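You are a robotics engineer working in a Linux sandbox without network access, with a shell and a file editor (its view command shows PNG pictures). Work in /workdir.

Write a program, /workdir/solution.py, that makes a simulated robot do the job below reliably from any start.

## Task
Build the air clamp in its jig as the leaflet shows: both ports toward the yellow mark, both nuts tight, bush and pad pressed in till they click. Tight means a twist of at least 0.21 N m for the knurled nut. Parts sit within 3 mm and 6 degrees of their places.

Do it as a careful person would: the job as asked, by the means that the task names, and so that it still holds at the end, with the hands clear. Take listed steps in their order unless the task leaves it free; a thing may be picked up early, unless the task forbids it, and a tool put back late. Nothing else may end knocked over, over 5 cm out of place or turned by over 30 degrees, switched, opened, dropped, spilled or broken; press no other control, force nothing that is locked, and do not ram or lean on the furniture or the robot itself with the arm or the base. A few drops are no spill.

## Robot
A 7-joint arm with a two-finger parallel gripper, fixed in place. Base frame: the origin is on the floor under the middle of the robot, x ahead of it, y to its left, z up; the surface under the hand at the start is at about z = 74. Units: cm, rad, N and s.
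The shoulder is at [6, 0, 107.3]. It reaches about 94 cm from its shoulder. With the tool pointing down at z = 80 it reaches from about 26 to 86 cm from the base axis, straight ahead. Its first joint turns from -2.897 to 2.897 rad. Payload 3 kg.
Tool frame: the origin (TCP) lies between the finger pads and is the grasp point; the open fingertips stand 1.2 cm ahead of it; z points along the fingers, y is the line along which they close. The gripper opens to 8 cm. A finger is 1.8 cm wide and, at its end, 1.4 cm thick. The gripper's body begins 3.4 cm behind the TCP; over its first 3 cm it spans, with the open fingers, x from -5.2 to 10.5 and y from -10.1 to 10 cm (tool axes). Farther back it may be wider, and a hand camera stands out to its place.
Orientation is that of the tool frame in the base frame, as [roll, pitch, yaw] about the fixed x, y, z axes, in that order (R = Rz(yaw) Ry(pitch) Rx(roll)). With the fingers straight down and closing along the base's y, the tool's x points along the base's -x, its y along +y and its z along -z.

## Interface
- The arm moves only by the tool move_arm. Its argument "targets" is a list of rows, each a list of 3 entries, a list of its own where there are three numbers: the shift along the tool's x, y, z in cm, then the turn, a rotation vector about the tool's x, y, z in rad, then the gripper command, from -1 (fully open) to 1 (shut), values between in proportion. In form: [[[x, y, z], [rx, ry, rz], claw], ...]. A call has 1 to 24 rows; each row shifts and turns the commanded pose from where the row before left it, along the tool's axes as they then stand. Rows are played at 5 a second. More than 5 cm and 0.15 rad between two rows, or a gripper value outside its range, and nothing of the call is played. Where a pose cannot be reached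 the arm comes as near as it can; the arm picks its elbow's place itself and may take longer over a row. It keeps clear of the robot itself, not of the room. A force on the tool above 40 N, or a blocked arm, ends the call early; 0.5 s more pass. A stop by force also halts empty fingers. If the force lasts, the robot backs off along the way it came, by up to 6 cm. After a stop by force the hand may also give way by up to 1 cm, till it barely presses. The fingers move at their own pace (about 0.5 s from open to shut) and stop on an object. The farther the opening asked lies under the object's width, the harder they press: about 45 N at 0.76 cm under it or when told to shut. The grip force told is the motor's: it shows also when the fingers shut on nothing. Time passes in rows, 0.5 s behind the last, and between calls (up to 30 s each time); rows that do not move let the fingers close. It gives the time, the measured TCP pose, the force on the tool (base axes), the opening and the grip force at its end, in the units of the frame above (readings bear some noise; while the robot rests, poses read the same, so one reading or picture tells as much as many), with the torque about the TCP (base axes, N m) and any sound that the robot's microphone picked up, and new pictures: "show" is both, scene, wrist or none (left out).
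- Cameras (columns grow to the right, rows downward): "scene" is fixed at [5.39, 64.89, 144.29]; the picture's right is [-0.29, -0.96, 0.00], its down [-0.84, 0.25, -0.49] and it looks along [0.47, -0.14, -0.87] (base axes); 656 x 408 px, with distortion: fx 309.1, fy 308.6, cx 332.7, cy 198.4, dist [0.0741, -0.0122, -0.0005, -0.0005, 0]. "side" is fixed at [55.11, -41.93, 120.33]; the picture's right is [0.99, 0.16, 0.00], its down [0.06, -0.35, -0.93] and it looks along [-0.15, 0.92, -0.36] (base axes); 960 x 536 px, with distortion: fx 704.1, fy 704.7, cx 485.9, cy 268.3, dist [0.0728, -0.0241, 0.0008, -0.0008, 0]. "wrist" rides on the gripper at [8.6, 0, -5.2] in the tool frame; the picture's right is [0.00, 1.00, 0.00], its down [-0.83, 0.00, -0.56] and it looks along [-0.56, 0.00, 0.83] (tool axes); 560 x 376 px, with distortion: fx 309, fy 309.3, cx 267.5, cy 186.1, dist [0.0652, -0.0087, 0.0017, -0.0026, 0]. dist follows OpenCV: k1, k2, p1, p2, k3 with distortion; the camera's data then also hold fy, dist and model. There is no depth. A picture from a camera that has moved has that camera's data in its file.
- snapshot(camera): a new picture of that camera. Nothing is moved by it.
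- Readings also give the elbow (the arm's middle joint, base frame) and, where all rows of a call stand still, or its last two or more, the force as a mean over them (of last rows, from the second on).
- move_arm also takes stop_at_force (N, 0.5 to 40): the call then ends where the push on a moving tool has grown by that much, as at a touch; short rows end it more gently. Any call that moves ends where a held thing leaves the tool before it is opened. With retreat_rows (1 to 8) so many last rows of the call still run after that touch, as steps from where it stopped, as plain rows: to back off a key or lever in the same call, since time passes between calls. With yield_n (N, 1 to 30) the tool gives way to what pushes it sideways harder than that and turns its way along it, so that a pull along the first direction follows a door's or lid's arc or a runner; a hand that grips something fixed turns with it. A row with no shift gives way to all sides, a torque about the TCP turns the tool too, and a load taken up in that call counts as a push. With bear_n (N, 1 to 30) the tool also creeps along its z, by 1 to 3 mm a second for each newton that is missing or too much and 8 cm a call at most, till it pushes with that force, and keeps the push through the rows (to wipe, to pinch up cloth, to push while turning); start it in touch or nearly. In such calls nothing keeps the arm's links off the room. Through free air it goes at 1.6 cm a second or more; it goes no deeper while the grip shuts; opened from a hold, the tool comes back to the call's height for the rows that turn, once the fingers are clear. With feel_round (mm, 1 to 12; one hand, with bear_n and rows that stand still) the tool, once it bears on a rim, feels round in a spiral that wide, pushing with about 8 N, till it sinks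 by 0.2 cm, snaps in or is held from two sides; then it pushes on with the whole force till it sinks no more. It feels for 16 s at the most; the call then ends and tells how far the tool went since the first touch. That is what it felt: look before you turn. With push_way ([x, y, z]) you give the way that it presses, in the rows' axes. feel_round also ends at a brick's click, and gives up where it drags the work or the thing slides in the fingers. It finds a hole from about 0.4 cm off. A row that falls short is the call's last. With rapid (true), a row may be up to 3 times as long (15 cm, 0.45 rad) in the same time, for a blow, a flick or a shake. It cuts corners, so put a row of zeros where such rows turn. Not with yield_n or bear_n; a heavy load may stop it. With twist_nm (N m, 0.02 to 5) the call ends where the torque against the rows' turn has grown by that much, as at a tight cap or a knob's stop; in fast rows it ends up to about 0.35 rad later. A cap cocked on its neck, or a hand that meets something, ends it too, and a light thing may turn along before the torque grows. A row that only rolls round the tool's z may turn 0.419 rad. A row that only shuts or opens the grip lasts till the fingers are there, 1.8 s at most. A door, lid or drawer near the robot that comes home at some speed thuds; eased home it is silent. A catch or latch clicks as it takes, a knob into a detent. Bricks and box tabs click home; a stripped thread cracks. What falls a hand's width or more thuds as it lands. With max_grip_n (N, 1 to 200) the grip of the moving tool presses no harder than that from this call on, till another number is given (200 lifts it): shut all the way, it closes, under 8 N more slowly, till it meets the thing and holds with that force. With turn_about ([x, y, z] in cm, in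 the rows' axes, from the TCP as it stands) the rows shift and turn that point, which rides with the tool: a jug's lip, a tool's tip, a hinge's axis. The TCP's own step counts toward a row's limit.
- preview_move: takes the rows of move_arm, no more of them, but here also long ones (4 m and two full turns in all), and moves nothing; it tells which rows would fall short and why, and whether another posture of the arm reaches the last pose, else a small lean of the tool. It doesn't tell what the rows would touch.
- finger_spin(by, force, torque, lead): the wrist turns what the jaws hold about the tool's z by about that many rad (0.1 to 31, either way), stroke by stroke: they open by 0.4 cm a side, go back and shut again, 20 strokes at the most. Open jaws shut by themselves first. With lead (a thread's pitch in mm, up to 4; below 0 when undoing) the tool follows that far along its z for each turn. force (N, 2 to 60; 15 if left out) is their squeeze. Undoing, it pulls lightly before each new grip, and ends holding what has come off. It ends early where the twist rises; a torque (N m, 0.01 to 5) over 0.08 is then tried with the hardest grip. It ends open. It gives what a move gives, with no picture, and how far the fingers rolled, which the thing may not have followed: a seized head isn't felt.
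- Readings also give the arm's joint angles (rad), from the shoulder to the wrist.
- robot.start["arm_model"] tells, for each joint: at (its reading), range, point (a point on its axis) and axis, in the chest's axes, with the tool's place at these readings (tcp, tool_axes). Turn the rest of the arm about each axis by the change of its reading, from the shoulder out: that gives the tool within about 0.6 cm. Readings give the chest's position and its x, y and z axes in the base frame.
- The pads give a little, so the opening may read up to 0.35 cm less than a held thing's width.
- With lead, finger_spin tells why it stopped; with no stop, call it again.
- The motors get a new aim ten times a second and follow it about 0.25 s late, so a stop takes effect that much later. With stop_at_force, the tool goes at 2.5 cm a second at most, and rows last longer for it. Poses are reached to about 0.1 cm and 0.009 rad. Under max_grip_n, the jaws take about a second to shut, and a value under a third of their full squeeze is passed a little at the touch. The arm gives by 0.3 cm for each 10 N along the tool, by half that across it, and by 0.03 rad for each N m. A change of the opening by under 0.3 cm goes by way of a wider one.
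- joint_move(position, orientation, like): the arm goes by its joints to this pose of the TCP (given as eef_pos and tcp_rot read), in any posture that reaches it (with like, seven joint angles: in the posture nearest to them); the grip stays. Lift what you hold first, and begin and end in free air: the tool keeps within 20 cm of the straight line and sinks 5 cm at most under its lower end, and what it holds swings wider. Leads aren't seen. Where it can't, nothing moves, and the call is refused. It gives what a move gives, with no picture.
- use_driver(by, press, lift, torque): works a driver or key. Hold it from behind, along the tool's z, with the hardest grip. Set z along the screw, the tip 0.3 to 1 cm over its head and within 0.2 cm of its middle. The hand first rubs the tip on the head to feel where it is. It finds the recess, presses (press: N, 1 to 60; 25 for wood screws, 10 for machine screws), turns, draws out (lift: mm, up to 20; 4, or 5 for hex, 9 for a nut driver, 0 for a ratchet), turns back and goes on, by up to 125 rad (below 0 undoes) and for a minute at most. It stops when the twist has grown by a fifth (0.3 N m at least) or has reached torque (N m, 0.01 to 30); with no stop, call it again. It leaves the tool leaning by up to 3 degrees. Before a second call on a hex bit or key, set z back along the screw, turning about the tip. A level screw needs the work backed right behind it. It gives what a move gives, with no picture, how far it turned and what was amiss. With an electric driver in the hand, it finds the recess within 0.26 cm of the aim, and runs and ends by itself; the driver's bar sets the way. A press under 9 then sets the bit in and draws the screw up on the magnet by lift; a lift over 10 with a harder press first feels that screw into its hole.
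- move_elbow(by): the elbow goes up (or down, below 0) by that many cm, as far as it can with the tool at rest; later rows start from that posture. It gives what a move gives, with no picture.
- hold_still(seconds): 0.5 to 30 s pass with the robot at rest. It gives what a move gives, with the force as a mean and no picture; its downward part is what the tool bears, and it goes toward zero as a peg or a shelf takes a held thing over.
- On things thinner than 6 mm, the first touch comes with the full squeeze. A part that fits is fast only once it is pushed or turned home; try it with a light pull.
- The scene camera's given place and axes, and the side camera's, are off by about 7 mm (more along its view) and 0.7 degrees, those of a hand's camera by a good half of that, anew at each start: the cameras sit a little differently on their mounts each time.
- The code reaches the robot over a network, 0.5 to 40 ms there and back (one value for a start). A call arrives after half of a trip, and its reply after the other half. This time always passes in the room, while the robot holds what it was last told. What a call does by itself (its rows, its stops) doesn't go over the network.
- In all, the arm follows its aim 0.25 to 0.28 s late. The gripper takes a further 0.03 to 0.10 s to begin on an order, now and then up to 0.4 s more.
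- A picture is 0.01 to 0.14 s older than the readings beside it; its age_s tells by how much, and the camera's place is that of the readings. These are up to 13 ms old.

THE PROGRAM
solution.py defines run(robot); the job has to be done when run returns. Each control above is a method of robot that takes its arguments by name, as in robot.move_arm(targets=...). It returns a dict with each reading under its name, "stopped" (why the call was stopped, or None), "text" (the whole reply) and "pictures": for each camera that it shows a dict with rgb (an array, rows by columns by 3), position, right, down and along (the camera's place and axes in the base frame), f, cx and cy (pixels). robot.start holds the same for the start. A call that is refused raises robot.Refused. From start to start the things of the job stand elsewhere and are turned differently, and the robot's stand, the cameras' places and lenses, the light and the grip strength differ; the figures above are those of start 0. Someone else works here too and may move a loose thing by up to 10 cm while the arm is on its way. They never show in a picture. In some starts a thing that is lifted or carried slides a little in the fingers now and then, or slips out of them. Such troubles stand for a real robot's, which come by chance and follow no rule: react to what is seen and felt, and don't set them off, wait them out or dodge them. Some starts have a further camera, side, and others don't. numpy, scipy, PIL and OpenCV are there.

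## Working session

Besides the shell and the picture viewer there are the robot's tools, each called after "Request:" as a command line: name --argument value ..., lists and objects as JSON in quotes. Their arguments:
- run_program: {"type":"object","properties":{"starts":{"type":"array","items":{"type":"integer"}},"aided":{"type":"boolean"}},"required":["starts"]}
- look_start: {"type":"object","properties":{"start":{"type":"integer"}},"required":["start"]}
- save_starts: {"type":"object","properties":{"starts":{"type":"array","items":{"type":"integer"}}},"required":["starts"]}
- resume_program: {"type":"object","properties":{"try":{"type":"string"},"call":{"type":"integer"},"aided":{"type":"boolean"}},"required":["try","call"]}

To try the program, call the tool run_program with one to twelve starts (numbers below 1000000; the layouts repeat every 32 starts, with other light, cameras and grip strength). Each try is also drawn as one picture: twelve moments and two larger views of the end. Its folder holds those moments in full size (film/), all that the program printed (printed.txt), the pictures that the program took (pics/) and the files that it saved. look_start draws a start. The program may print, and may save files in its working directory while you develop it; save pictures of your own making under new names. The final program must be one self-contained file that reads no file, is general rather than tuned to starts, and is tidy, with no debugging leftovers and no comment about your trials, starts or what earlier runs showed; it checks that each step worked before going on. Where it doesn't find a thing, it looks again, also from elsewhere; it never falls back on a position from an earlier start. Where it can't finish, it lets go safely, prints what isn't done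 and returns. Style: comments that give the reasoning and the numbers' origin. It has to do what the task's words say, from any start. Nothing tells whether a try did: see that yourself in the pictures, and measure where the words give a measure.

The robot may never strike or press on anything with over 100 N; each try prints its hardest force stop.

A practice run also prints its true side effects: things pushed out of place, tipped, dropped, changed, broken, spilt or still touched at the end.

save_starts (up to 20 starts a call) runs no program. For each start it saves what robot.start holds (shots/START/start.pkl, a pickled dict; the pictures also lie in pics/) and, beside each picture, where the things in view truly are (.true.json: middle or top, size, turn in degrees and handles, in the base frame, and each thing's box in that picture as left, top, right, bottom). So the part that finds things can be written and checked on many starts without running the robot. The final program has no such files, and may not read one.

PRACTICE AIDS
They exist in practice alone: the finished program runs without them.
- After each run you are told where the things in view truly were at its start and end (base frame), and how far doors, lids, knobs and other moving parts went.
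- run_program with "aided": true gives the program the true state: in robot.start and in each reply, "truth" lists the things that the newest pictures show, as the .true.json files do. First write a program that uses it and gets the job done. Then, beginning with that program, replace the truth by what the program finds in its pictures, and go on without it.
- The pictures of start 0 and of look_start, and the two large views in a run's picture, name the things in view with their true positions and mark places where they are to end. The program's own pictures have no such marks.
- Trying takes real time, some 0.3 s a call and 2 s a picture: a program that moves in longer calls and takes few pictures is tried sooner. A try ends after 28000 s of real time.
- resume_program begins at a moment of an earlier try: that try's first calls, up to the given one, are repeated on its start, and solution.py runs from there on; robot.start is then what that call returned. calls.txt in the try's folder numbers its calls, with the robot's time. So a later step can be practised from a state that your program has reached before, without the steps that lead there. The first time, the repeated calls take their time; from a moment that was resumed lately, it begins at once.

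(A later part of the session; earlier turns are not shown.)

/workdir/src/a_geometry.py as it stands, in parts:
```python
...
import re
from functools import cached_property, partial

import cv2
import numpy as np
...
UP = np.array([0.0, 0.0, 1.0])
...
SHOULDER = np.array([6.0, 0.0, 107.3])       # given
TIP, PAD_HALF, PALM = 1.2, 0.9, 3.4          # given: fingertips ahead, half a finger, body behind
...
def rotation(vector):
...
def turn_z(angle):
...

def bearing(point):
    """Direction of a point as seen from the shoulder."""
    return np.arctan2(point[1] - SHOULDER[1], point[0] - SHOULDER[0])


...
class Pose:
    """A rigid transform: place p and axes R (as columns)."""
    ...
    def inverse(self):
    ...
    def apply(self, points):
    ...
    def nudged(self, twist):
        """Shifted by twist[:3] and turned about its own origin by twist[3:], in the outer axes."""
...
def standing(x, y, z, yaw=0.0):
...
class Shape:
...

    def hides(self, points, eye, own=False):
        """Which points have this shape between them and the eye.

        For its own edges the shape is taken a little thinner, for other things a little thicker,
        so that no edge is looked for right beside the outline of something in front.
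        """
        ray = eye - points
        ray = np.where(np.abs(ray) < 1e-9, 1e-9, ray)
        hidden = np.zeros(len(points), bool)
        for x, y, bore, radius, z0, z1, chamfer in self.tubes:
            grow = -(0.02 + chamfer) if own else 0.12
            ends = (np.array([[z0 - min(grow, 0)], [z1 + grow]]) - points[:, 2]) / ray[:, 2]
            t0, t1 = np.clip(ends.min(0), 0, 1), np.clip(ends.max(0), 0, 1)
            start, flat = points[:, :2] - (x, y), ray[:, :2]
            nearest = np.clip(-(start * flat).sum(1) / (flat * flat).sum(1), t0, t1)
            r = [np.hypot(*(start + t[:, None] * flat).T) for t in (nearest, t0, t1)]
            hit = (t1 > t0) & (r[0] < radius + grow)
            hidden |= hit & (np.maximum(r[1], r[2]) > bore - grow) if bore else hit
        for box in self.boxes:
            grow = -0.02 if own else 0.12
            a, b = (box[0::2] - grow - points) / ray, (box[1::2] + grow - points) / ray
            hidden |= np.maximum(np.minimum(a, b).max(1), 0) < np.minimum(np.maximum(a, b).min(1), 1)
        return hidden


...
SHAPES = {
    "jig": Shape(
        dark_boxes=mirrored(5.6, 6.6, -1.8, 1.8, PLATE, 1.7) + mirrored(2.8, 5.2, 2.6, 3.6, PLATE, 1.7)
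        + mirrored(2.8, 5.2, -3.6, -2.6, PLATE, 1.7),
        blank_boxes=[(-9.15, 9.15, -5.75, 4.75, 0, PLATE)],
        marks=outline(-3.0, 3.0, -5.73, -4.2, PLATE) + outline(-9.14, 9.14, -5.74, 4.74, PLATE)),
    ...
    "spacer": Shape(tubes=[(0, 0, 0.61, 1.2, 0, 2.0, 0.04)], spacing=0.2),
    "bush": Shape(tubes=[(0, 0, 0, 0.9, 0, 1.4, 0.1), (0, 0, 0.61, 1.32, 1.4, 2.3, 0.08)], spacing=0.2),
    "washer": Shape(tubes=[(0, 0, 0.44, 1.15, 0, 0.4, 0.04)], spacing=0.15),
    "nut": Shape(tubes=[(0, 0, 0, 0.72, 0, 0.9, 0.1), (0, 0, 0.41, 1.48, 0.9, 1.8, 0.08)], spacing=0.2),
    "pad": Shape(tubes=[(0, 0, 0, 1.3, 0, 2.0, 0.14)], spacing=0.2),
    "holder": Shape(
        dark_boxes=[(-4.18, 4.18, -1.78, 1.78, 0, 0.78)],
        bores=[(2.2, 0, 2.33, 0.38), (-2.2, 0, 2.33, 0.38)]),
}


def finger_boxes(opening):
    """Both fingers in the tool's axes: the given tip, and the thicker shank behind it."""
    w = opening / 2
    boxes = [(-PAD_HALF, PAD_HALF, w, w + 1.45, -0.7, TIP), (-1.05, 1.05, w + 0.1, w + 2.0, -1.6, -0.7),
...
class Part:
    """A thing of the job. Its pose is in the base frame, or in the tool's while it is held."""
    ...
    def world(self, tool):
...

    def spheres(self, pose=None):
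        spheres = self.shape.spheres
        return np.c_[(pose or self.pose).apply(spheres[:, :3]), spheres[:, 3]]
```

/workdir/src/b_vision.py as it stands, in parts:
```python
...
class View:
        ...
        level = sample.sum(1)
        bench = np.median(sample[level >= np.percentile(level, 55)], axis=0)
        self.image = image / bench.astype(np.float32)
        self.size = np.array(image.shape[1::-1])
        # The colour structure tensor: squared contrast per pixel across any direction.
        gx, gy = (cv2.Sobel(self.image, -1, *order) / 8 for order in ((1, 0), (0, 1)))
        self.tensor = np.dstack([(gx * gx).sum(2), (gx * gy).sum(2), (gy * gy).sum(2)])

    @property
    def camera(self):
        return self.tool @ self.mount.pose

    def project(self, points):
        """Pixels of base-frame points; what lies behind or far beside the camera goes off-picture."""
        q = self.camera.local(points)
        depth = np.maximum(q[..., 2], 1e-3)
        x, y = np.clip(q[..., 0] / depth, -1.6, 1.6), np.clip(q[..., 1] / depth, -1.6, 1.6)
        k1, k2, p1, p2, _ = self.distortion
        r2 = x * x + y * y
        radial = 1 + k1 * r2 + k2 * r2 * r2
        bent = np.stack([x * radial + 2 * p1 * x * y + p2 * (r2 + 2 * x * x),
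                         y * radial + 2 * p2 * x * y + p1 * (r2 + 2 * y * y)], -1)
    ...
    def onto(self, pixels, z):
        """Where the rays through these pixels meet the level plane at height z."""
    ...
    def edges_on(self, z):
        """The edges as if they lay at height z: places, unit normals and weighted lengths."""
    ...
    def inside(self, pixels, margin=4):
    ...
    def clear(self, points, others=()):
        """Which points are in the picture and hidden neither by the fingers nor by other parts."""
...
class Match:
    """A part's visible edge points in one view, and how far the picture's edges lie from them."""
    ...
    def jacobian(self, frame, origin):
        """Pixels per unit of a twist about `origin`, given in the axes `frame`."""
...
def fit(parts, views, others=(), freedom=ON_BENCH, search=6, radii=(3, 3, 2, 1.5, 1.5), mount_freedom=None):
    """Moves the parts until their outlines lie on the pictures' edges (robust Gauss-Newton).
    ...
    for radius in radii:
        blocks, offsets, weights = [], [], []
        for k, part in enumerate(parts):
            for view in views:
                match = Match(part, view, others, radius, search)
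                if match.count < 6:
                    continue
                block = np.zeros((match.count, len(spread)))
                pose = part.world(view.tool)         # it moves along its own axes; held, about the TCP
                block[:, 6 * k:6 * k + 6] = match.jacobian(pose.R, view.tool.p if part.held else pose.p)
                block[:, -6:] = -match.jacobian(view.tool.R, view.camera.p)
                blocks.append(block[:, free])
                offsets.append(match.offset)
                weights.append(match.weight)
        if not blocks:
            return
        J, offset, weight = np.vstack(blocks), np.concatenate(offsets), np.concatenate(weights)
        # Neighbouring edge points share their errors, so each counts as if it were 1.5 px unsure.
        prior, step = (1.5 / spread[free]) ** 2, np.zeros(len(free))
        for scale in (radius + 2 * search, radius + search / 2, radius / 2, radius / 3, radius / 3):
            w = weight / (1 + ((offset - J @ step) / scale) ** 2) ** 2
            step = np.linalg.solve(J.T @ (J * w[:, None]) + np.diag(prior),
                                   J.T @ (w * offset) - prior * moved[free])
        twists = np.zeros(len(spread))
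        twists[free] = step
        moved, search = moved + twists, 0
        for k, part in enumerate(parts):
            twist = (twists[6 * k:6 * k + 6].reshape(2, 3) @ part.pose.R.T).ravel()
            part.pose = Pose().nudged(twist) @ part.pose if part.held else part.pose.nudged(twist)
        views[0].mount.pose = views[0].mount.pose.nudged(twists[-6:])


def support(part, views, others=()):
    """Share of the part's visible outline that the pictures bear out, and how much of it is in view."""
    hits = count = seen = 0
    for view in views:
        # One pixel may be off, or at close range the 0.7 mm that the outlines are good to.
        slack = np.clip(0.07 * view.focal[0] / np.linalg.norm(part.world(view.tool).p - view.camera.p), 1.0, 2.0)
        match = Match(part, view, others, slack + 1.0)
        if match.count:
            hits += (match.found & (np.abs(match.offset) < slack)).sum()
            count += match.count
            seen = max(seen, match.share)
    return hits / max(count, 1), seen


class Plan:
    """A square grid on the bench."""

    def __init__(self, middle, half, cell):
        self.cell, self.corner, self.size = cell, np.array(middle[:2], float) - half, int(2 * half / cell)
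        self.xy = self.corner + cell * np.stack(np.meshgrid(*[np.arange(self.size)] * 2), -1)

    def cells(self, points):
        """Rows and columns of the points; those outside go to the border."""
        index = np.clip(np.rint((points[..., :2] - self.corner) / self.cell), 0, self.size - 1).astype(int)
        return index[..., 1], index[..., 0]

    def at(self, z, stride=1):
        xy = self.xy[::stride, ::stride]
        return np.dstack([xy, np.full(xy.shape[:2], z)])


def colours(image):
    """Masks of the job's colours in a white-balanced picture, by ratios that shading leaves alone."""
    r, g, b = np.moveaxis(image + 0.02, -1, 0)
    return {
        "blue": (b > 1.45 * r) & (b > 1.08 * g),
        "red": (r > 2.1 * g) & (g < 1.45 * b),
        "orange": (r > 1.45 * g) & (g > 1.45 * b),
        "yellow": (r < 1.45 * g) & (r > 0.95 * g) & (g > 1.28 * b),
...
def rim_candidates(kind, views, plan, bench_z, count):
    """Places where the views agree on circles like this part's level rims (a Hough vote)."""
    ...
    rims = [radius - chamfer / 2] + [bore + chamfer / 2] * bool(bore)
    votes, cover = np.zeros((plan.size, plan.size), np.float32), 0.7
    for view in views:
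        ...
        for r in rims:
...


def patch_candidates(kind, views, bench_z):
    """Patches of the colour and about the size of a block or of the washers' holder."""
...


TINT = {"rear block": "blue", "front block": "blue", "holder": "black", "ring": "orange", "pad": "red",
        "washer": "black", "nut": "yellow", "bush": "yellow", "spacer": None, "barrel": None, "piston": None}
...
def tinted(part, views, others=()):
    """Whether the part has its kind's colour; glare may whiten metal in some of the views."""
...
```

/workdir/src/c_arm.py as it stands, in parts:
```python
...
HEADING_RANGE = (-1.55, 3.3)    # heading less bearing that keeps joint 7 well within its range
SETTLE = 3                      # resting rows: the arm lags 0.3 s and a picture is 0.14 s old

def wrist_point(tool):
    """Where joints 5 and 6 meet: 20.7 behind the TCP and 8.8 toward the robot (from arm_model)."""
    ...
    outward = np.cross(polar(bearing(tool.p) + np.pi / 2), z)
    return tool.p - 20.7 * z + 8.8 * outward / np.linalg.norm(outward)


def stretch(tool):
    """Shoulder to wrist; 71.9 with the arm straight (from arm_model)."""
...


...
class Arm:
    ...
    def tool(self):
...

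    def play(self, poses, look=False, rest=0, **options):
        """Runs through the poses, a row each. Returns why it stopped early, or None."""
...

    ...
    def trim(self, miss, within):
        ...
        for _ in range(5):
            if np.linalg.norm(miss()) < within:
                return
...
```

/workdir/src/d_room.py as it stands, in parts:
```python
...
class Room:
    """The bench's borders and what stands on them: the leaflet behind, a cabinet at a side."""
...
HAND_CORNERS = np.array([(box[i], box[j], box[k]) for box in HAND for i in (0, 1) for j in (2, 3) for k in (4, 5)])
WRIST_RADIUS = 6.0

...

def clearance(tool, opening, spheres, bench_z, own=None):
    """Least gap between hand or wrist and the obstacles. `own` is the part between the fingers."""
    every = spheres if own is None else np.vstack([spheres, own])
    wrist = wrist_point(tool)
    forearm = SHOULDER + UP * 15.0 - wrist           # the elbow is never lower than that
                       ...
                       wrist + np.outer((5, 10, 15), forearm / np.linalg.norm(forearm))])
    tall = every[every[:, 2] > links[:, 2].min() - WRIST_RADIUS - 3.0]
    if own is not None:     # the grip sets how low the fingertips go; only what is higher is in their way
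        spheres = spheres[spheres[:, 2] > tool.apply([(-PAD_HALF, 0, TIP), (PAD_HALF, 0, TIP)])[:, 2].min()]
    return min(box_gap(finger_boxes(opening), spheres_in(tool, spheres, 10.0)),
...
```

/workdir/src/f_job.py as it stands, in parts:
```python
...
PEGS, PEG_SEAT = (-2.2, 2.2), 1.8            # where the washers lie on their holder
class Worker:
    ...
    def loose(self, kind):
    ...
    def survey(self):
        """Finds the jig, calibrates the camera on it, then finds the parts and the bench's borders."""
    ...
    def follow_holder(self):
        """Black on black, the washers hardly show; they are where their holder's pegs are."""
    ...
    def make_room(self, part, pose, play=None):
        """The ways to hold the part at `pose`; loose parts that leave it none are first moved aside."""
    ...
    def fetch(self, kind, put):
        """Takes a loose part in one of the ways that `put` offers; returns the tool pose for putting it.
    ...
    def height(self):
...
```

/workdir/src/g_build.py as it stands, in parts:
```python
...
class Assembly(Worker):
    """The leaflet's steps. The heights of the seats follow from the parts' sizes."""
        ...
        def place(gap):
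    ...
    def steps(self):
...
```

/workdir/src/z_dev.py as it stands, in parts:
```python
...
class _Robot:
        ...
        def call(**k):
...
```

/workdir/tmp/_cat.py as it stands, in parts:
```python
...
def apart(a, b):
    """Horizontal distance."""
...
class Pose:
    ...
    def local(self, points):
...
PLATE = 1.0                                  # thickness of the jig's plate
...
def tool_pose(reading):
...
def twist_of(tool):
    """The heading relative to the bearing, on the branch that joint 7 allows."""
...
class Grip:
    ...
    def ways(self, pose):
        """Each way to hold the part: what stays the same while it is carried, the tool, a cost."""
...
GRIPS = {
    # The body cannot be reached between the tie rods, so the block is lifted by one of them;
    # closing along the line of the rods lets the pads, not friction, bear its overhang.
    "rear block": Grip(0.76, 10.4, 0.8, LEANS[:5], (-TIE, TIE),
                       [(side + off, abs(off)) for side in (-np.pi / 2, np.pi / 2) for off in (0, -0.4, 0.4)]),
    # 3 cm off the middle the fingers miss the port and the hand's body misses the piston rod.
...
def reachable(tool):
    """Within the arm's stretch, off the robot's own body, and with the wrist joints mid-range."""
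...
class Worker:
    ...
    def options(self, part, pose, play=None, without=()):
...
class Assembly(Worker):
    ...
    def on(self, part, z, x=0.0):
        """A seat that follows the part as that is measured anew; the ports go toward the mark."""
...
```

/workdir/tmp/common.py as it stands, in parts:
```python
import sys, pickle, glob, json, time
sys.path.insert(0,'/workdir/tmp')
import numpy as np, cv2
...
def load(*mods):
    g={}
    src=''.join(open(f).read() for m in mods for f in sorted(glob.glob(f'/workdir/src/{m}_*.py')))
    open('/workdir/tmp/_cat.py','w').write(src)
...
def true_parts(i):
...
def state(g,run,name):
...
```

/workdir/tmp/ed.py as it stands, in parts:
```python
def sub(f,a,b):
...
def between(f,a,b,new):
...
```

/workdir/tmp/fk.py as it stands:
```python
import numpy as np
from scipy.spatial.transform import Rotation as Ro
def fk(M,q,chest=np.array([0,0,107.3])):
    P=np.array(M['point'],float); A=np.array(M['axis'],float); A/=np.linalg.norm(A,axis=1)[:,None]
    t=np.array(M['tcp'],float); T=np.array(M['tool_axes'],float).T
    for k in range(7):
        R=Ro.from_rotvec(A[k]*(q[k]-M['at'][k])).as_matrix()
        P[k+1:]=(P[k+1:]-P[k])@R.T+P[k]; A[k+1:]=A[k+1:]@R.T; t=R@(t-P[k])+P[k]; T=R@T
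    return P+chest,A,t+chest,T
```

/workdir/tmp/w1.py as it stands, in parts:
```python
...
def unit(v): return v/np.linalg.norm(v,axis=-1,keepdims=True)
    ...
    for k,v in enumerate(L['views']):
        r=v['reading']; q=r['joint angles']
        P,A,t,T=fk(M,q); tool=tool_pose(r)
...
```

```bash
cd /workdir; cp -r src tmp/src_v015; cat tmp/ed.py; cat > tmp/e1.py <<'E'
import sys; sys.path.insert(0,'/workdir/tmp')
from ed import *
A,B,C,D,E,F,G='a_geometry.py b_vision.py c_arm.py d_room.py e_plan.py f_job.py g_build.py'.split()

# ---- geometry
sub(A,'''def bearing(point):''','''def unit(vectors):
    return vectors / np.linalg.norm(vectors, axis=-1, keepdims=True)


def bearing(point):''')
sub(A,'''    def hides(self, points, eye, own=False):''','''    def laid(self, place, R):
        """The pose, turned by R, with its middle over `place` and its lowest point at that height."""
        corners = [rim[0] for rim in self._rims] + [list(product(*box.reshape(3, 2))) for box in self.boxes]
        return Pose([*(place - R @ self.middle)[:2], place[2] - (np.vstack(corners) @ R[2]).min()], R)

    def hides(self, points, eye, own=False):''')
sub(A,'''from functools import cached_property, partial
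''','''from functools import cached_property, partial
from itertools import product
''')
sub(A,'''(0, 0, 0.61, 1.32, 1.4, 2.3, 0.08)], spacing=0.2),''','''(0, 0, 0.61, 1.32, 1.4, 2.3, 0.08)],
                  bores=[(0, 0, 0, 0.61)], spacing=0.2),''')
sub(A,'''(0, 0, 0.41, 1.48, 0.9, 1.8, 0.08)], spacing=0.2),''','''(0, 0, 0.41, 1.48, 0.9, 1.8, 0.08)],
                 bores=[(0, 0, 0, 0.41)], spacing=0.2),''')
sub(A,'''0, 2.0, 0.14)], spacing=0.2),''','''0, 2.0, 0.14)], bores=[(0, 0, 0, 0.62)], spacing=0.2),''')
sub(A,'''(-2.2, 0, 2.33, 0.38)]),
}
''','''(-2.2, 0, 2.33, 0.38)]),
}
# The tilts at which a round part can come to rest: one for each side of its profile's convex hull.
FLAT, OVER = np.pi / 2, np.pi
RESTS = {"ring": (0, FLAT), "barrel": (0, FLAT), "piston": (0, 1.69), "spacer": (0, FLAT), "washer": (0,),
         "bush": (0, 1.28, FLAT, OVER), "nut": (0, 0.7, FLAT, OVER), "pad": (0, FLAT, OVER)}
''')
sub(A,'''    def spheres(self, pose=None):''','''    @property
    def middle(self):
        return self.pose.apply(self.shape.middle)

    def spheres(self, pose=None):''')

# ---- vision
sub(B,'''                pose = part.world(view.tool)         # it moves along its own axes; held, about the TCP
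                block[:, 6 * k:6 * k + 6] = match.jacobian(pose.R, view.tool.p if part.held else pose.p)
''','''                # A held part moves along its own axes and turns about the TCP; any other in the base's axes.
                frame = (part.world(view.tool).R, view.tool.p) if part.held else (np.eye(3), part.pose.p)
                block[:, 6 * k:6 * k + 6] = match.jacobian(*frame)
''')
sub(B,'''            twist = (twists[6 * k:6 * k + 6].reshape(2, 3) @ part.pose.R.T).ravel()
            part.pose = Pose().nudged(twist) @ part.pose if part.held else part.pose.nudged(twist)
''','''            twist = twists[6 * k:6 * k + 6]
            if part.held:
                part.pose = Pose().nudged((twist.reshape(2, 3) @ part.pose.R.T).ravel()) @ part.pose
            else:
                part.pose = part.pose.nudged(twist)
''')
between(B,'def support(','class Plan','''def tally(part, views, others=()):
    """Outline points that the pictures bear out, those looked for, and the share of it that is in view."""
    hits = count = seen = 0
    for view in views:
        # One pixel may be off, or at close range the 0.7 mm that the outlines are good to.
        slack = np.clip(0.07 * view.focal[0] / np.linalg.norm(part.world(view.tool).p - view.camera.p), 1.0, 2.0)
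        match = Match(part, view, others, slack + 1.0)
        if match.count:
            hits += (match.found & (np.abs(match.offset) < slack)).sum()
            count += match.count
            seen = max(seen, match.share)
    return hits, count, seen


def support(part, views, others=()):
    """Share of the part's visible outline that the pictures bear out, and how much of it is in view."""
    hits, count, seen = tally(part, views, others)
    return hits / max(count, 1), seen


''')
sub(B,'''        return np.dstack([xy, np.full(xy.shape[:2], z)])
''','''        return np.dstack([xy, np.full(xy.shape[:2], z)])

    def peaks(self, votes, views, z, blur):
        """The places with the most votes for each view that shows them, best first."""
        cover = 0.7 + sum(view.inside(view.project(self.at(z, 8)), 0).astype(np.float32) for view in views)
        votes[[0, -1]] = votes[:, [0, -1]] = 0
        score = cv2.GaussianBlur(votes, (0, 0), blur / self.cell) / cv2.resize(cover, votes.shape)
        rows, columns = np.nonzero((score > 0) & (score == cv2.dilate(score, np.ones((9, 9), np.uint8))))
        return self.xy[rows, columns][np.argsort(-score[rows, columns])]
''')
between(B,'    votes, cover = np.zeros((plan.size','def patch_candidates','''    votes = np.zeros((plan.size, plan.size), np.float32)
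    for view in views:
        places, normals, lengths = view.edges_on(bench_z + top)
        for r in rims:
            for side in (-1, 1):
                np.add.at(votes, plan.cells(places + side * r * normals), lengths / r)
    return [Part(kind, standing(*xy, bench_z)) for xy in plan.peaks(votes, views, bench_z + top, 0.16)[:count]]


''')
open('/workdir/src/'+B,'a').write('''

def stray_places(kind, views, plan, floor, known, allowed):
    """Places on a level floor where edges gather that no known part explains, the likeliest first."""
    shape, votes = SHAPES[kind], np.zeros((plan.size, plan.size), np.float32)
    z = floor + min(shape.high[0], shape.high[2])    # about the height of its outline, however it lies
    for view in views:
        pixels, _, weights = view.edge_pixels
        if TINT[kind]:
            tint = cv2.dilate(colours(view.image)[TINT[kind]].astype(np.uint8), np.ones((5, 5), np.uint8))
            weights = weights * tint[pixels[:, 1].astype(int), pixels[:, 0].astype(int)]
        points = view.onto(pixels, z)
        stray = view.clear(view.onto(pixels, floor + 0.15), known) & allowed(points)
        lengths = weights * np.linalg.norm(points - view.camera.p, axis=1)
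        np.add.at(votes, plan.cells(points[stray]), lengths[stray])
    return [np.r_[xy, floor] for xy in plan.peaks(votes, views, z, 0.5 * shape.reach)]


def resting_guesses(kind, place):
    """The part in each way that it can rest there; turned in steps that move its ends by about 5 mm."""
    shape = SHAPES[kind]
    count = int(8 * shape.reach)
    for tilt in RESTS[kind]:
        for k in range(1 if tilt in (0, OVER) else count):
            yield Part(kind, shape.laid(place, turn_z(2 * np.pi * k / count) @ rotation([0.0, tilt, 0.0])))


def best_guess(guesses, views, known):
    """Fits the guesses and returns the best, if the close views bear it out.

    Points borne out count for it and the others against it: by their share alone, a guess that
    leaves out a bore which is plain to see would do as well as the right one.
    """
    def merit(part):
        hits, count, _ = tally(part, views, known)
        return 2 * hits - count

    for part in guesses:
        fit([part], views, known, (2, 2, 0, 0, 0, 0.3), search=int(6 + 3 * part.shape.reach), radii=(4, 3))
    guesses = sorted(guesses, key=merit)[-8:]
    for part in guesses:
        fit([part], views, known, search=3)
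    best = max((part for part in guesses if tinted(part, views, known)), key=merit, default=None)
    return best if best and support(best, views, known)[0] > 0.55 else None
''')

# ---- arm
sub(C,'''def stretch(tool):''','''def forearm_spheres(tool):
    """Middles of spheres that cover wrist and forearm wherever the robot chooses to put its elbow.

    The wrist lies on the elbow's side of the tool's axis, and the forearm bulges 8.2 along joint 6.
    The forearm's axis starts about 40.7 from the shoulder and 45 from the hand's hub (arm_model).
    """
    z = tool.R[:, 2]
    hub = tool.p - 20.7 * z
    span, out = np.linalg.norm(hub - SHOULDER), unit(hub - SHOULDER)
    along, side = (span ** 2 + 40.7 ** 2 - 45.0 ** 2) / (2 * span), unit(np.cross(UP, out))
    aside = np.outer(np.cos(SWIVELS), np.cross(out, side)) + np.outer(np.sin(SWIVELS), side)
    elbows = SHOULDER + along * out + np.sqrt(max(40.7 ** 2 - along ** 2, 25.0)) * aside
    pins = unit(np.cross(z, elbows - hub))
    wrists = hub + 8.8 * np.cross(pins, z)
    back = unit(elbows - wrists)
    return np.vstack([hub, wrists, wrists + 8.2 * pins, wrists + 6.0 * pins + 11.0 * back, wrists + 22.0 * back])


def stretch(tool):''')
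sub(C,'''SETTLE = 3 ''','''SWIVELS = np.linspace(-1.1, 0.5, 5)          # of the elbow about the line from shoulder to hand
SETTLE = 3 ''')
sub(C,'''    def play(self, poses''','''    @property
    def leaning(self):
        """Whether a link of the arm touched something in the last call."""
        return "leant on" in self.reading.get("text", "")

    def play(self, poses''')
sub(C,'''            if np.linalg.norm(miss()) < within:''','''            if np.linalg.norm(miss()) < within or self.leaning:''')
sub(C,'''    return tool.p - 20.7 * z + 8.8 * outward / np.linalg.norm(outward)''','''    return tool.p - 20.7 * z + 8.8 * unit(outward)''')

# ---- room
sub(D,'WRIST_RADIUS = 6.0','WRIST_RADIUS = 5.5')
between(D,'    wrist = wrist_point(tool)','    tall = every','''    links = forearm_spheres(tool)
''')
sub(D,'''tool.apply([(-PAD_HALF, 0, TIP), (PAD_HALF, 0, TIP)])[:, 2].min()]''','''tips_height(tool)]''')
sub(D,'''def clearance(tool''','''def tips_height(tool):
    return tool.apply([(-PAD_HALF, 0, TIP), (PAD_HALF, 0, TIP)])[:, 2].min()


def clearance(tool''')
E
python3 tmp/e1.py; cat > tmp/w2.py <<'E'
from common import *
import glob
g=load(*'abcdefg'); globals().update(g)
def plan_all(j,quiet=False):
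    """offline walk through all steps with ideal motions"""
    ev=[]
    def pick(part,tool):
        j.cur=part; part.pose,part.held,part.peg,j.held=tool.inverse()@part.pose,True,None,part; j.tk=tool
    def sd(pose,tool): ev.append('move '+j.cur.kind); j.cur.pose=pose; j.cur.held=False; j.held=None
    j.pick=pick; j.set_down=sd
    def insert(kind, seat, entry, mates, end=None, slack=0.25, put=None):
        goal = seat().p[2] if end is None else end
        put = put or j.make_room(j.loose(kind)[0], Pose([*seat().p[:2], goal], seat().R), 0.25)
        j.fetch(kind, put); p=j.held; p.pose=seat(); p.held=False; p.fitted=True; j.held=None; j.built[kind]=p
        if kind=='nut': p.pose.p[2]-=0.7
    j.insert=insert; j.leave=j.press_home=j.run_down=lambda *a: None
    for name,step in j.steps():
        if name=='tightening': continue
        try: step()
        except Trouble as e: ev.append(f'FAIL {name}: {e}'); break
        if ev and not ev[-1].endswith(']'): ev[-1]+=f' [{name}]'
    return ev
if __name__=='__main__':
  for s in range(32,44):
    t=time.time()
    views,parts=survey(g,s)
    class R: start=pickle.load(open(f'/workdir/runs/007_start{s}/log.pkl','rb'))[3][0]
    j=Assembly(R); j.parts=parts; j.jig=[p for p in parts if p.kind=='jig'][0]; j.jig.fitted=True; j.bench_z=74.0
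    for p in parts: p.pose.p[2]=74.0
    j.room=Room(views,j.jig)
    for peg in PEGS:
        j.parts.append(Part("washer", Pose())); j.parts[-1].peg=peg
    j.follow_holder()
    print(s,plan_all(j),round(time.time()-t))
  for s in range(44,48):
    t=time.time(); print(s,plan_all(state(g,f'015_start{s}','rear block')),round(time.time()-t))
E
cd tmp; python3 w2.py
```

```text
def sub(f,a,b):
    f='/workdir/src/'+f; s=open(f).read(); assert s.count(a)==1,(f,a,s.count(a)); open(f,'w').write(s.replace(a,b))
def between(f,a,b,new):
    f='/workdir/src/'+f; s=open(f).read(); assert s.count(a)==1,(f,a,s.count(a)); i=s.index(a); j=s.index(b,i) if b else len(s); open(f,'w').write(s[:i]+new+s[j:])Traceback (most recent call last):
  File "/workdir/tmp/w2.py", line 34, in <module>
    print(s,plan_all(j),round(time.time()-t))
            ~~~~~~~~^^^
  File "/workdir/tmp/w2.py", line 19, in plan_all
    try: step()
         ~~~~^^
  File "/workdir/tmp/_cat.py", line 1702, in nut
    self.insert("nut", tip, rear.top, [rear], put={0.0: (worth(np.inf), tool)})
    ~~~~~~~~~~~^^^^^^^^^^^^^^^^^^^^^^^^^^^^^^^^^^^^^^^^^^^^^^^^^^^^^^^^^^^^^^^^
  File "/workdir/tmp/w2.py", line 14, in insert
    j.fetch(kind, put); p=j.held; p.pose=seat(); p.held=False; p.fitted=True; j.held=None; j.built[kind]=p
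    ~~~~~~~^^^^^^^^^^^
  File "/workdir/tmp/_cat.py", line 1358, in fetch
    part, take = max(takes, key=lambda entry: len(entry[1]))
                 ~~~^^^^^^^^^^^^^^^^^^^^^^^^^^^^^^^^^^^^^^^^
ValueError: max() iterable argument is empty
```

```bash
cd /workdir/tmp; python3 - <<'E'
s=open('w2.py').read()
s=s.replace("    for p in parts: p.pose.p[2]=74.0\n","""    for k,c,y in true_parts(s):
        if k!='washer' and not any(p.kind==k and apart(p.pose.p,c)<1 for p in parts): parts.append(Part(k,standing(*c,y))); print('add',k)
    for p in parts: p.pose.p[2]=74.0
""")
open('w2.py','w').write(s)
E
python3 w2.py
```

```text
add nut
32 ['move ring [first ring]', 'move nut [second nut]'] 17
33 ['FAIL first ring: there is no room for the hand at the ring'] 3
34 [] 12
35 [] 12
36 ['move ring [first ring]'] 15
37 ['FAIL first ring: there is no room for the hand at the ring'] 3
38 ['move barrel', 'move ring [first ring]'] 15
39 ['move barrel [first ring]'] 16
40 [] 13
41 ['move front block [front block]', 'move nut [first nut]', 'FAIL second nut: there is no room for the hand at the nut'] 17
42 ['move ring [first ring]'] 14
43 ['move ring [first ring]'] 15
44 ['move piston', 'move ring [first ring]'] 17
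45 [] 12
46 ['move barrel [first ring]', 'move nut [second nut]'] 14
47 ['FAIL second ring: there is no room for the hand at the ring'] 5
```

```bash
cd /workdir/tmp; cat > w3.py <<'E'
from w2 import *
def job(s):
    if s>=44: return state(g,f'015_start{s}','rear block')
    views,parts=survey(g,s)
    class R: start=pickle.load(open(f'/workdir/runs/007_start{s}/log.pkl','rb'))[3][0]
    j=Assembly(R); j.parts=parts; j.jig=[p for p in parts if p.kind=='jig'][0]; j.jig.fitted=True; j.bench_z=74.0
    for k,c,y in true_parts(s):
        if k!='washer' and not any(p.kind==k and apart(p.pose.p,c)<1 for p in parts): parts.append(Part(k,standing(*c,y)))
    for p in parts: p.pose.p[2]=74.0
    j.room=Room(views,j.jig)
    for peg in PEGS:
        j.parts.append(Part("washer", Pose())); j.parts[-1].peg=peg
    j.follow_holder(); return j
if __name__=='__main__':
  for s,kind in ((33,'ring'),(37,'ring'),(41,'nut'),(47,'ring')):
    j=job(s); J=standing(*j.jig.pose.p[:2],0,j.jig.pose.yaw)
    print(s,'jig',j.jig.pose.p,j.jig.pose.yaw,'borders',[J.local(b.p)[:2] for b in j.room.borders])
    sp=J.local(j.room.spheres[j.room.spheres[:,3]>0.6,:3]); print(' cab',sp.min(0) if len(sp) else '',sp.max(0) if len(sp) else '')
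    for p in j.loose(kind):
        o=j.options(p,p.pose); print('  ',kind,J.local(p.pose.p),'r',apart(p.pose.p,SHOULDER),{k:round(v[0],2) for k,v in o.items()})
        if not o:
            for lean in (0,-.3,.3):
                best=max(((clearance(t,4,j.room.spheres,74),twist_of(t)) for k,t,c in GRIPS[kind].ways(p.pose) if k==lean and reachable(t)),default=None)
                print('     ',lean,best)
E
python3 w3.py
```

```text
33 jig [56.94 35.   74.  ] -0.7855407835261375 borders [array([39.2 , -0.24]), array([ 0.38, 21.2 ]), array([-39.4,  -0. ]), array([ -0.15, -25.8 ])]
 cab [-56.1  -7.   74. ] [-41.1  44.   99.5]
   ring [ 10.63 -20.4   74.  ] r 45.92202458094957 {0.0: np.float64(0.85), -0.15: np.float64(0.73), 0.15: np.float64(0.73), -0.3: np.float64(0.61), 0.3: np.float64(0.61), -0.45: np.float64(0.49), -0.6: np.float64(0.32), -0.85: np.float64(-0.12)}
   ring [-17.19  -8.92  74.  ] r 52.19022006794458 {0.0: np.float64(0.85), -0.15: np.float64(0.73), 0.15: np.float64(0.73), -0.3: np.float64(0.61), 0.3: np.float64(0.6), -0.45: np.float64(0.45), -0.6: np.float64(0.26), -0.85: np.float64(-0.14)}
37 jig [60.46 31.46 74.  ] -0.7857387525719193 borders [array([39.2,  0. ]), array([-0.67, 18.59]), array([-39.4,  -0. ]), array([  0. , -25.8])]
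 cab [-56.1  -7.   74. ] [-41.1  45.   99.5]
   ring [  7.12 -20.59  74.  ] r 46.47394709930568 {0.0: np.float64(0.85), -0.15: np.float64(0.73), 0.15: np.float64(0.73), -0.3: np.float64(0.61), 0.3: np.float64(0.61), -0.45: np.float64(0.42), -0.6: np.float64(0.31), -0.85: np.float64(-0.12)}
   ring [-10.9  -13.92  74.  ] r 47.14320136594205 {0.0: np.float64(0.84), -0.15: np.float64(0.73), 0.15: np.float64(0.72), -0.3: np.float64(0.61), 0.3: np.float64(0.58), -0.45: np.float64(0.44), -0.6: np.float64(0.32), -0.85: np.float64(-0.12)}
41 jig [49.87 49.13 74.  ] -0.7852896792396494 borders [array([39.2,  0. ]), array([ 0.63, 20.99]), array([-39.4,  -0. ]), array([  0. , -25.8])]
 cab [-56.1  -9.   74. ] [-41.1  33.   99.5]
   nut [-1.92 15.41 74.  ] r 81.36961256565465 {-0.15: np.float64(0.49), 0.15: np.float64(0.71), -0.3: np.float64(0.52), 0.3: np.float64(0.59), -0.45: np.float64(0.4), -0.6: np.float64(0.28)}
   nut [-6.05  5.7  74.  ] r 72.13433506359328 {-0.6: np.float64(-0.19)}
47 jig [56.94 42.04 74.02] -0.7856853680140177 borders [array([39.2,  0. ]), array([ 0.9 , 18.78]), array([-39.4,  -0. ]), array([ -0.16, -26.  ])]
 cab [-56.1   -9.    74.02] [-41.1   36.    99.52]
   ring [-33.32  11.03  74.02] r 81.40745941825435 {}
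      0 None
      -0.3 (np.float64(-4.183493297018558), np.float64(3.240438401495589))
      0.3 (np.float64(-1.1374040861686527), np.float64(0.9717429550541054))
   ring [ -4.02 -11.57  74.02] r 54.231885842415046 {0.0: np.float64(0.85), -0.15: np.float64(0.73), 0.15: np.float64(0.73), -0.3: np.float64(0.61), 0.3: np.float64(0.58), -0.45: np.float64(0.49), -0.6: np.float64(0.18), -0.85: np.float64(-0.28)}
```

```bash
cd /workdir/tmp; cat > w4.py <<'E'
from w3 import *
from fk import fk
M=pickle.load(open('../shots/12/start.pkl','rb'))['arm_model']
rows=[]
for f in sorted(glob.glob('../runs/01[2-5]*/log.pkl')):
    try: L=pickle.load(open(f,'rb'))
    except Exception as e: continue
    for k,v in enumerate(L['views']):
        r=v['reading']; q=r['joint angles']; tool=tool_pose(r)
        P,A,t,T=fk(M,q); c=t-20.7*T[:,2]; u=unit(c-SHOULDER); side=unit(np.cross(UP,u)); up=np.cross(u,side); e=P[4]-38.4*A[4]-SHOULDER
        o,s,_=turn_z(bearing(t)).T@T[:,2]
        rows.append((int(f[8:11]),int(f[17:19]),k,np.arctan2(e@side,e@up),o,s,twist_of(tool),bearing(t),apart(t,SHOULDER),t[2],*q))
R=np.array(rows)
import matplotlib; matplotlib.use('Agg'); import matplotlib.pyplot as plt
fig,ax=plt.subplots(2,2,figsize=(12,8))
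for k,a in zip((44,45,46,47),ax.ravel()):
    m=(R[:,0]==15)&(R[:,1]==k); a.plot(R[m,2],R[m,3],'.-',label='swivel'); a.plot(R[m,2],R[m,6]/3,label='twist/3'); a.plot(R[m,2],R[m,4],label='out'); a.plot(R[m,2],R[m,7],label='bearing'); a.grid()
ax[0,0].legend(); plt.tight_layout(); plt.savefig('o.png',dpi=90)
m=(R[:,8]>74)&(R[:,9]<80); print(R[m][:,[0,1,2,3,4,5,6,7,8,14,15]])
for s in (33,37):
    j=job(s); p=j.loose('rear block')[0]; p.pose=j.on(j.jig,PLATE)(); p.fitted=True
    seat=j.on(p,2.6)(); ring=j.loose('ring')[0]
    for k,t,c in GRIPS['ring'].ways(seat):
        if k==-0.85:
            gp=clearance(t,3.5,np.vstack([p.spheres(),j.jig.spheres()]),74)
            if gp>0: print(s,gp,twist_of(t),reachable(t),stretch(t),forearm_spheres(t)[:,2].min())
E
python3 w4.py
```

```text
Traceback (most recent call last):
  File "/workdir/tmp/w4.py", line 14, in <module>
    import matplotlib; matplotlib.use('Agg'); import matplotlib.pyplot as plt
    ^^^^^^^^^^^^^^^^^
ModuleNotFoundError: No module named 'matplotlib'
```

View /workdir/tmp/o.png

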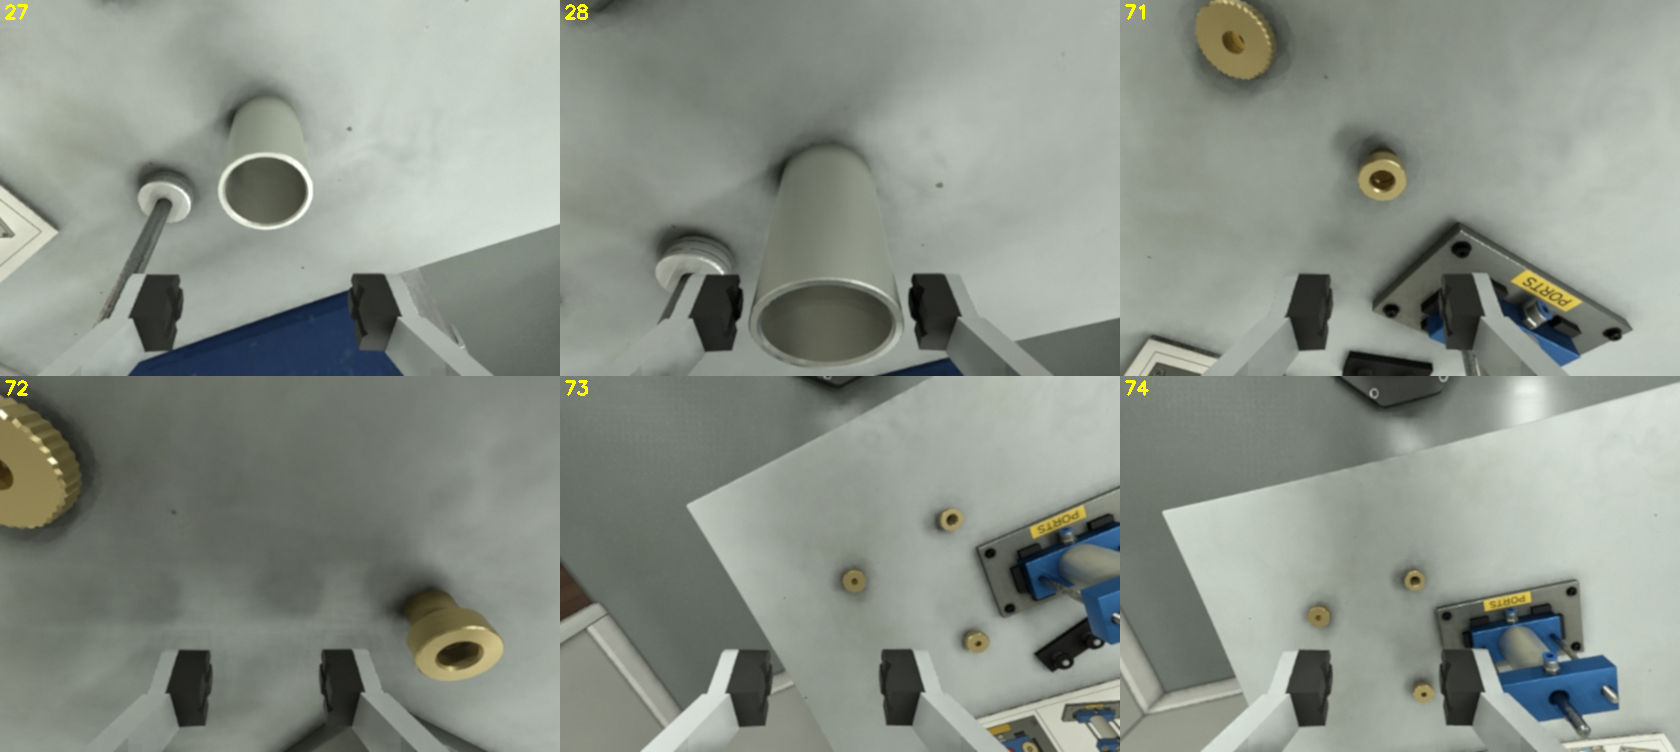

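```bash
cd /workdir/tmp; python3 - <<'E'
s=open('w4.py').read()
a=s.index('import matplotlib'); b=s.index('m=(R[:,8]>74)')
s=s[:a]+"""m=(R[:,9]<81)&(R[:,4]<0.5)
X=np.c_[np.ones(len(R)),R[:,[4,5,6,7]]]; w=np.linalg.lstsq(X[m],R[m,3],rcond=None)[0]; print(w,np.percentile(R[m,3]-X[m]@w,[0,5,50,95,100]))
for k in (44,47):
    m=(R[:,0]==15)&(R[:,1]==k); print(' '.join('%.1f'%x for x in R[m,3]))
"""+s[b:]
open('w4.py','w').write(s)
E
python3 w4.py
```

```text
[-0.02  0.92 -1.21 -0.12 -0.27] [-0.73 -0.59  0.    0.7   0.9 ]
-0.0 -0.0 0.0 0.0 -0.3 -0.2 -0.1 -0.1 -0.1 -0.2 -0.3 -0.3 -0.5 -0.2 -0.4 -0.3 -0.2 -0.2 -0.2 -0.2 -0.2 -0.1 -0.2 -0.2 -0.2 -0.5 -0.5 -0.5 -0.6 -0.6 -0.6 -0.6 -0.6 -0.3 -0.3 -0.3 -0.3 -0.3 -0.3 -0.2 -0.2 -0.2 -0.2 -0.3 -0.3 -0.1 -0.1 -0.0 -0.3 -0.3 -0.3 -0.3 -0.4 -0.4 -0.4 -0.3 -0.3 -0.3 -0.3 -0.3 -0.3 -0.3 -0.5 -0.5 -0.5 -0.5 -0.5 -0.5 -0.5 -0.5 -0.5 -0.3 -0.3 -0.3 -0.3 -0.3 -0.3 -0.3 -0.3 -0.3 -0.3 -0.3 -0.3 -0.3 -0.3 -0.3 -0.3 -0.3 -0.3 -0.5 -0.5 -0.5 -0.3 -0.3 -0.3 -0.4 -0.4 -0.4 -0.5 -0.5 -0.5 -0.5 -0.5 -0.5 -0.5 -0.5 -0.5 -0.5 -0.5 -0.5 -0.2 -0.2 -0.2 -0.5 -0.5 -0.5 -0.5 -0.5 -0.5 -0.5 -0.5 -0.5 -0.5 -0.4 -0.1 -0.1 -0.1 -0.2 -0.2 -0.2 -0.2 -0.2
0.0 -0.0 0.0 -0.0 -0.0 -0.0 0.0 0.1 0.2 0.2 0.2 0.1 -0.0 -0.1 -0.2 -0.2 -0.2 -0.2 0.1 0.1 0.1 -0.7 -1.1 -1.1 -1.0 -1.1 -1.0 -0.8 -0.9 -0.9 -0.9 -0.9 -0.9 -1.0 -1.0 -1.0 -0.9 -0.9 -0.9 -0.9 -0.9 -0.9 -0.9 -0.9 -0.9 -0.7 -1.2 -1.2 -1.2 -0.9 -0.9 -0.9 -0.7 -0.8 -0.8 -0.8 -0.8 -0.8 -0.8 -0.7 -0.8 -0.8 -0.7 -0.7 -0.7 -0.9 -0.9 -0.9 -0.8 -0.8 -0.7 -0.8 -0.9 -0.8 -0.8 -0.8 -0.8 -0.6 -0.7 -0.7 -0.4 -0.4 -0.2 0.6 0.6 0.6 0.4 0.4 0.5 0.5 0.5 0.5 0.5 0.5 0.5 0.5 0.5 0.5 0.5 0.5 0.6 0.7 0.8 0.8 0.5 0.6 0.6 0.8 0.8 0.5 0.6 0.6 0.8 0.8 0.5 0.6 0.6 0.8 0.8 0.5 0.6
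[[ 12.    32.    78.    -0.31  -0.    -0.     0.92   0.53  76.09  -0.33   0.94]
 [ 12.    32.    79.    -0.3   -0.    -0.     0.92   0.53  76.15  -0.32   0.97]
 [ 12.    32.    94.     0.56  -0.    -0.01  -0.33   0.68  75.19   0.58   0.95]
 [ 12.    32.    95.     0.54  -0.    -0.01  -0.33   0.68  75.11   0.57   0.98]
 [ 12.    32.   106.     0.44   0.27   0.12   0.39   0.47  83.33   0.57   0.79]
 [ 12.    32.   107.     0.42   0.27   0.12   0.4    0.47  83.6    0.56   0.81]
 [ 12.    35.    70.    -0.28  -0.     0.     0.63   0.7   74.23  -0.31   0.87]
 [ 12.    35.    71.    -0.27  -0.     0.     0.63   0.7   74.25  -0.3    0.9 ]
 [ 13.    32.     1.    -0.31  -0.01   0.     0.93   0.53  76.07  -0.33   0.94]
 [ 13.    32.     2.    -0.31  -0.     0.     0.92   0.53  76.27  -0.32   0.97]
 [ 13.    32.    29.    -0.19  -0.01   0.    -0.15   0.68  75.13  -0.21   0.89]
 [ 13.    32.    30.    -0.19  -0.01   0.    -0.15   0.68  75.07  -0.2    0.92]
 [ 13.    32.    54.    -0.23   0.28   0.11   0.4    0.47  83.51  -0.1    0.72]
 [ 13.    32.    55.    -0.23   0.27   0.11   0.4    0.47  83.5   -0.1    0.73]
 [ 14.    47.    47.    -1.2    0.21   0.21   0.79   1.12  81.47  -1.     0.94]
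 [ 14.    47.    48.    -1.17   0.21   0.21   0.79   1.12  81.37  -0.99   0.95]
 [ 14.    47.    54.    -0.83  -0.13  -0.08   0.55   0.47  74.39  -0.9    1.28]
 [ 14.    47.    55.    -0.84  -0.13  -0.08   0.55   0.48  74.47  -0.92   1.31]
 [ 14.    47.    66.    -0.9   -0.01   0.     0.8    0.71  78.75  -0.89   1.2 ]
 [ 14.    47.    67.    -0.88  -0.     0.     0.8    0.71  78.72  -0.87   1.22]
 [ 14.    47.    72.    -0.82   0.     0.     0.5    0.65  78.56  -0.81   1.16]
 [ 14.    47.    73.    -0.85  -0.01   0.     0.5    0.65  78.62  -0.85   1.21]
 [ 15.    44.    26.    -0.48   0.71  -0.25   2.81   1.04  76.54  -2.12   0.42]
 [ 15.    44.    27.    -0.46   0.72  -0.25   2.81   1.04  76.76  -2.09   0.41]
 [ 15.    44.    78.    -0.27  -0.    -0.    -0.52   0.78  79.04  -0.26   1.09]
 [ 15.    44.    79.    -0.26  -0.    -0.    -0.52   0.78  79.02  -0.26   1.1 ]
 [ 15.    44.    90.    -0.5   -0.     0.     1.18   0.82  76.37  -0.52   0.99]
 [ 15.    44.    91.    -0.49   0.01   0.     1.18   0.82  76.21  -0.52   1.  ]
 [ 15.    45.   110.     0.17  -0.    -0.     0.3    0.92  75.59   0.19   0.9 ]
 [ 15.    46.    42.    -0.35  -0.09  -0.12   0.92   0.65  74.81  -0.47   1.09]
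 [ 15.    46.    75.    -0.6   -0.    -0.     2.42   0.8   75.66  -0.64   1.  ]
 [ 15.    46.    76.    -0.59  -0.    -0.     2.42   0.81  75.5   -0.63   1.02]
 [ 15.    46.    81.    -0.34  -0.    -0.     0.55   0.74  76.27  -0.36   0.95]
 [ 15.    46.    82.    -0.34  -0.     0.     0.56   0.75  76.32  -0.35   0.98]
 [ 15.    46.   102.    -0.32   0.09   0.12   0.89   0.52  79.73  -0.2    0.9 ]
 [ 15.    46.   103.    -0.31   0.09   0.12   0.89   0.52  79.46  -0.19   0.91]
 [ 15.    47.    47.    -1.22   0.16   0.24   0.97   1.12  81.37  -0.96   1.01]
 [ 15.    47.    48.    -1.19   0.16   0.24   0.97   1.12  81.37  -0.95   1.03]
 [ 15.    47.    54.    -0.79  -0.13  -0.08   0.55   0.48  74.39  -0.87   1.26]
 [ 15.    47.    55.    -0.81  -0.13  -0.08   0.55   0.48  74.38  -0.89   1.3 ]
 [ 15.    47.    66.    -0.89  -0.    -0.     0.81   0.71  78.8   -0.88   1.2 ]
 [ 15.    47.    67.    -0.87  -0.    -0.     0.8    0.71  78.84  -0.86   1.22]
 [ 15.    47.    72.    -0.87   0.    -0.     0.68   0.65  78.71  -0.86   1.18]
 [ 15.    47.    73.    -0.85   0.     0.     0.68   0.65  78.69  -0.84   1.2 ]]
33 0.16999999999999657 0.18225940748170577 False 72.02709163087418 92.84978325950738
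33 0.16999999999999654 3.3256648232551145 False 45.58200976175914 86.32897890159198
37 0.16999999999999657 0.25999253162533564 False 72.8440078248177 92.84978325950738
37 0.1699999999999967 3.4041113377177705 False 46.806035962709146 85.68132347190192
```

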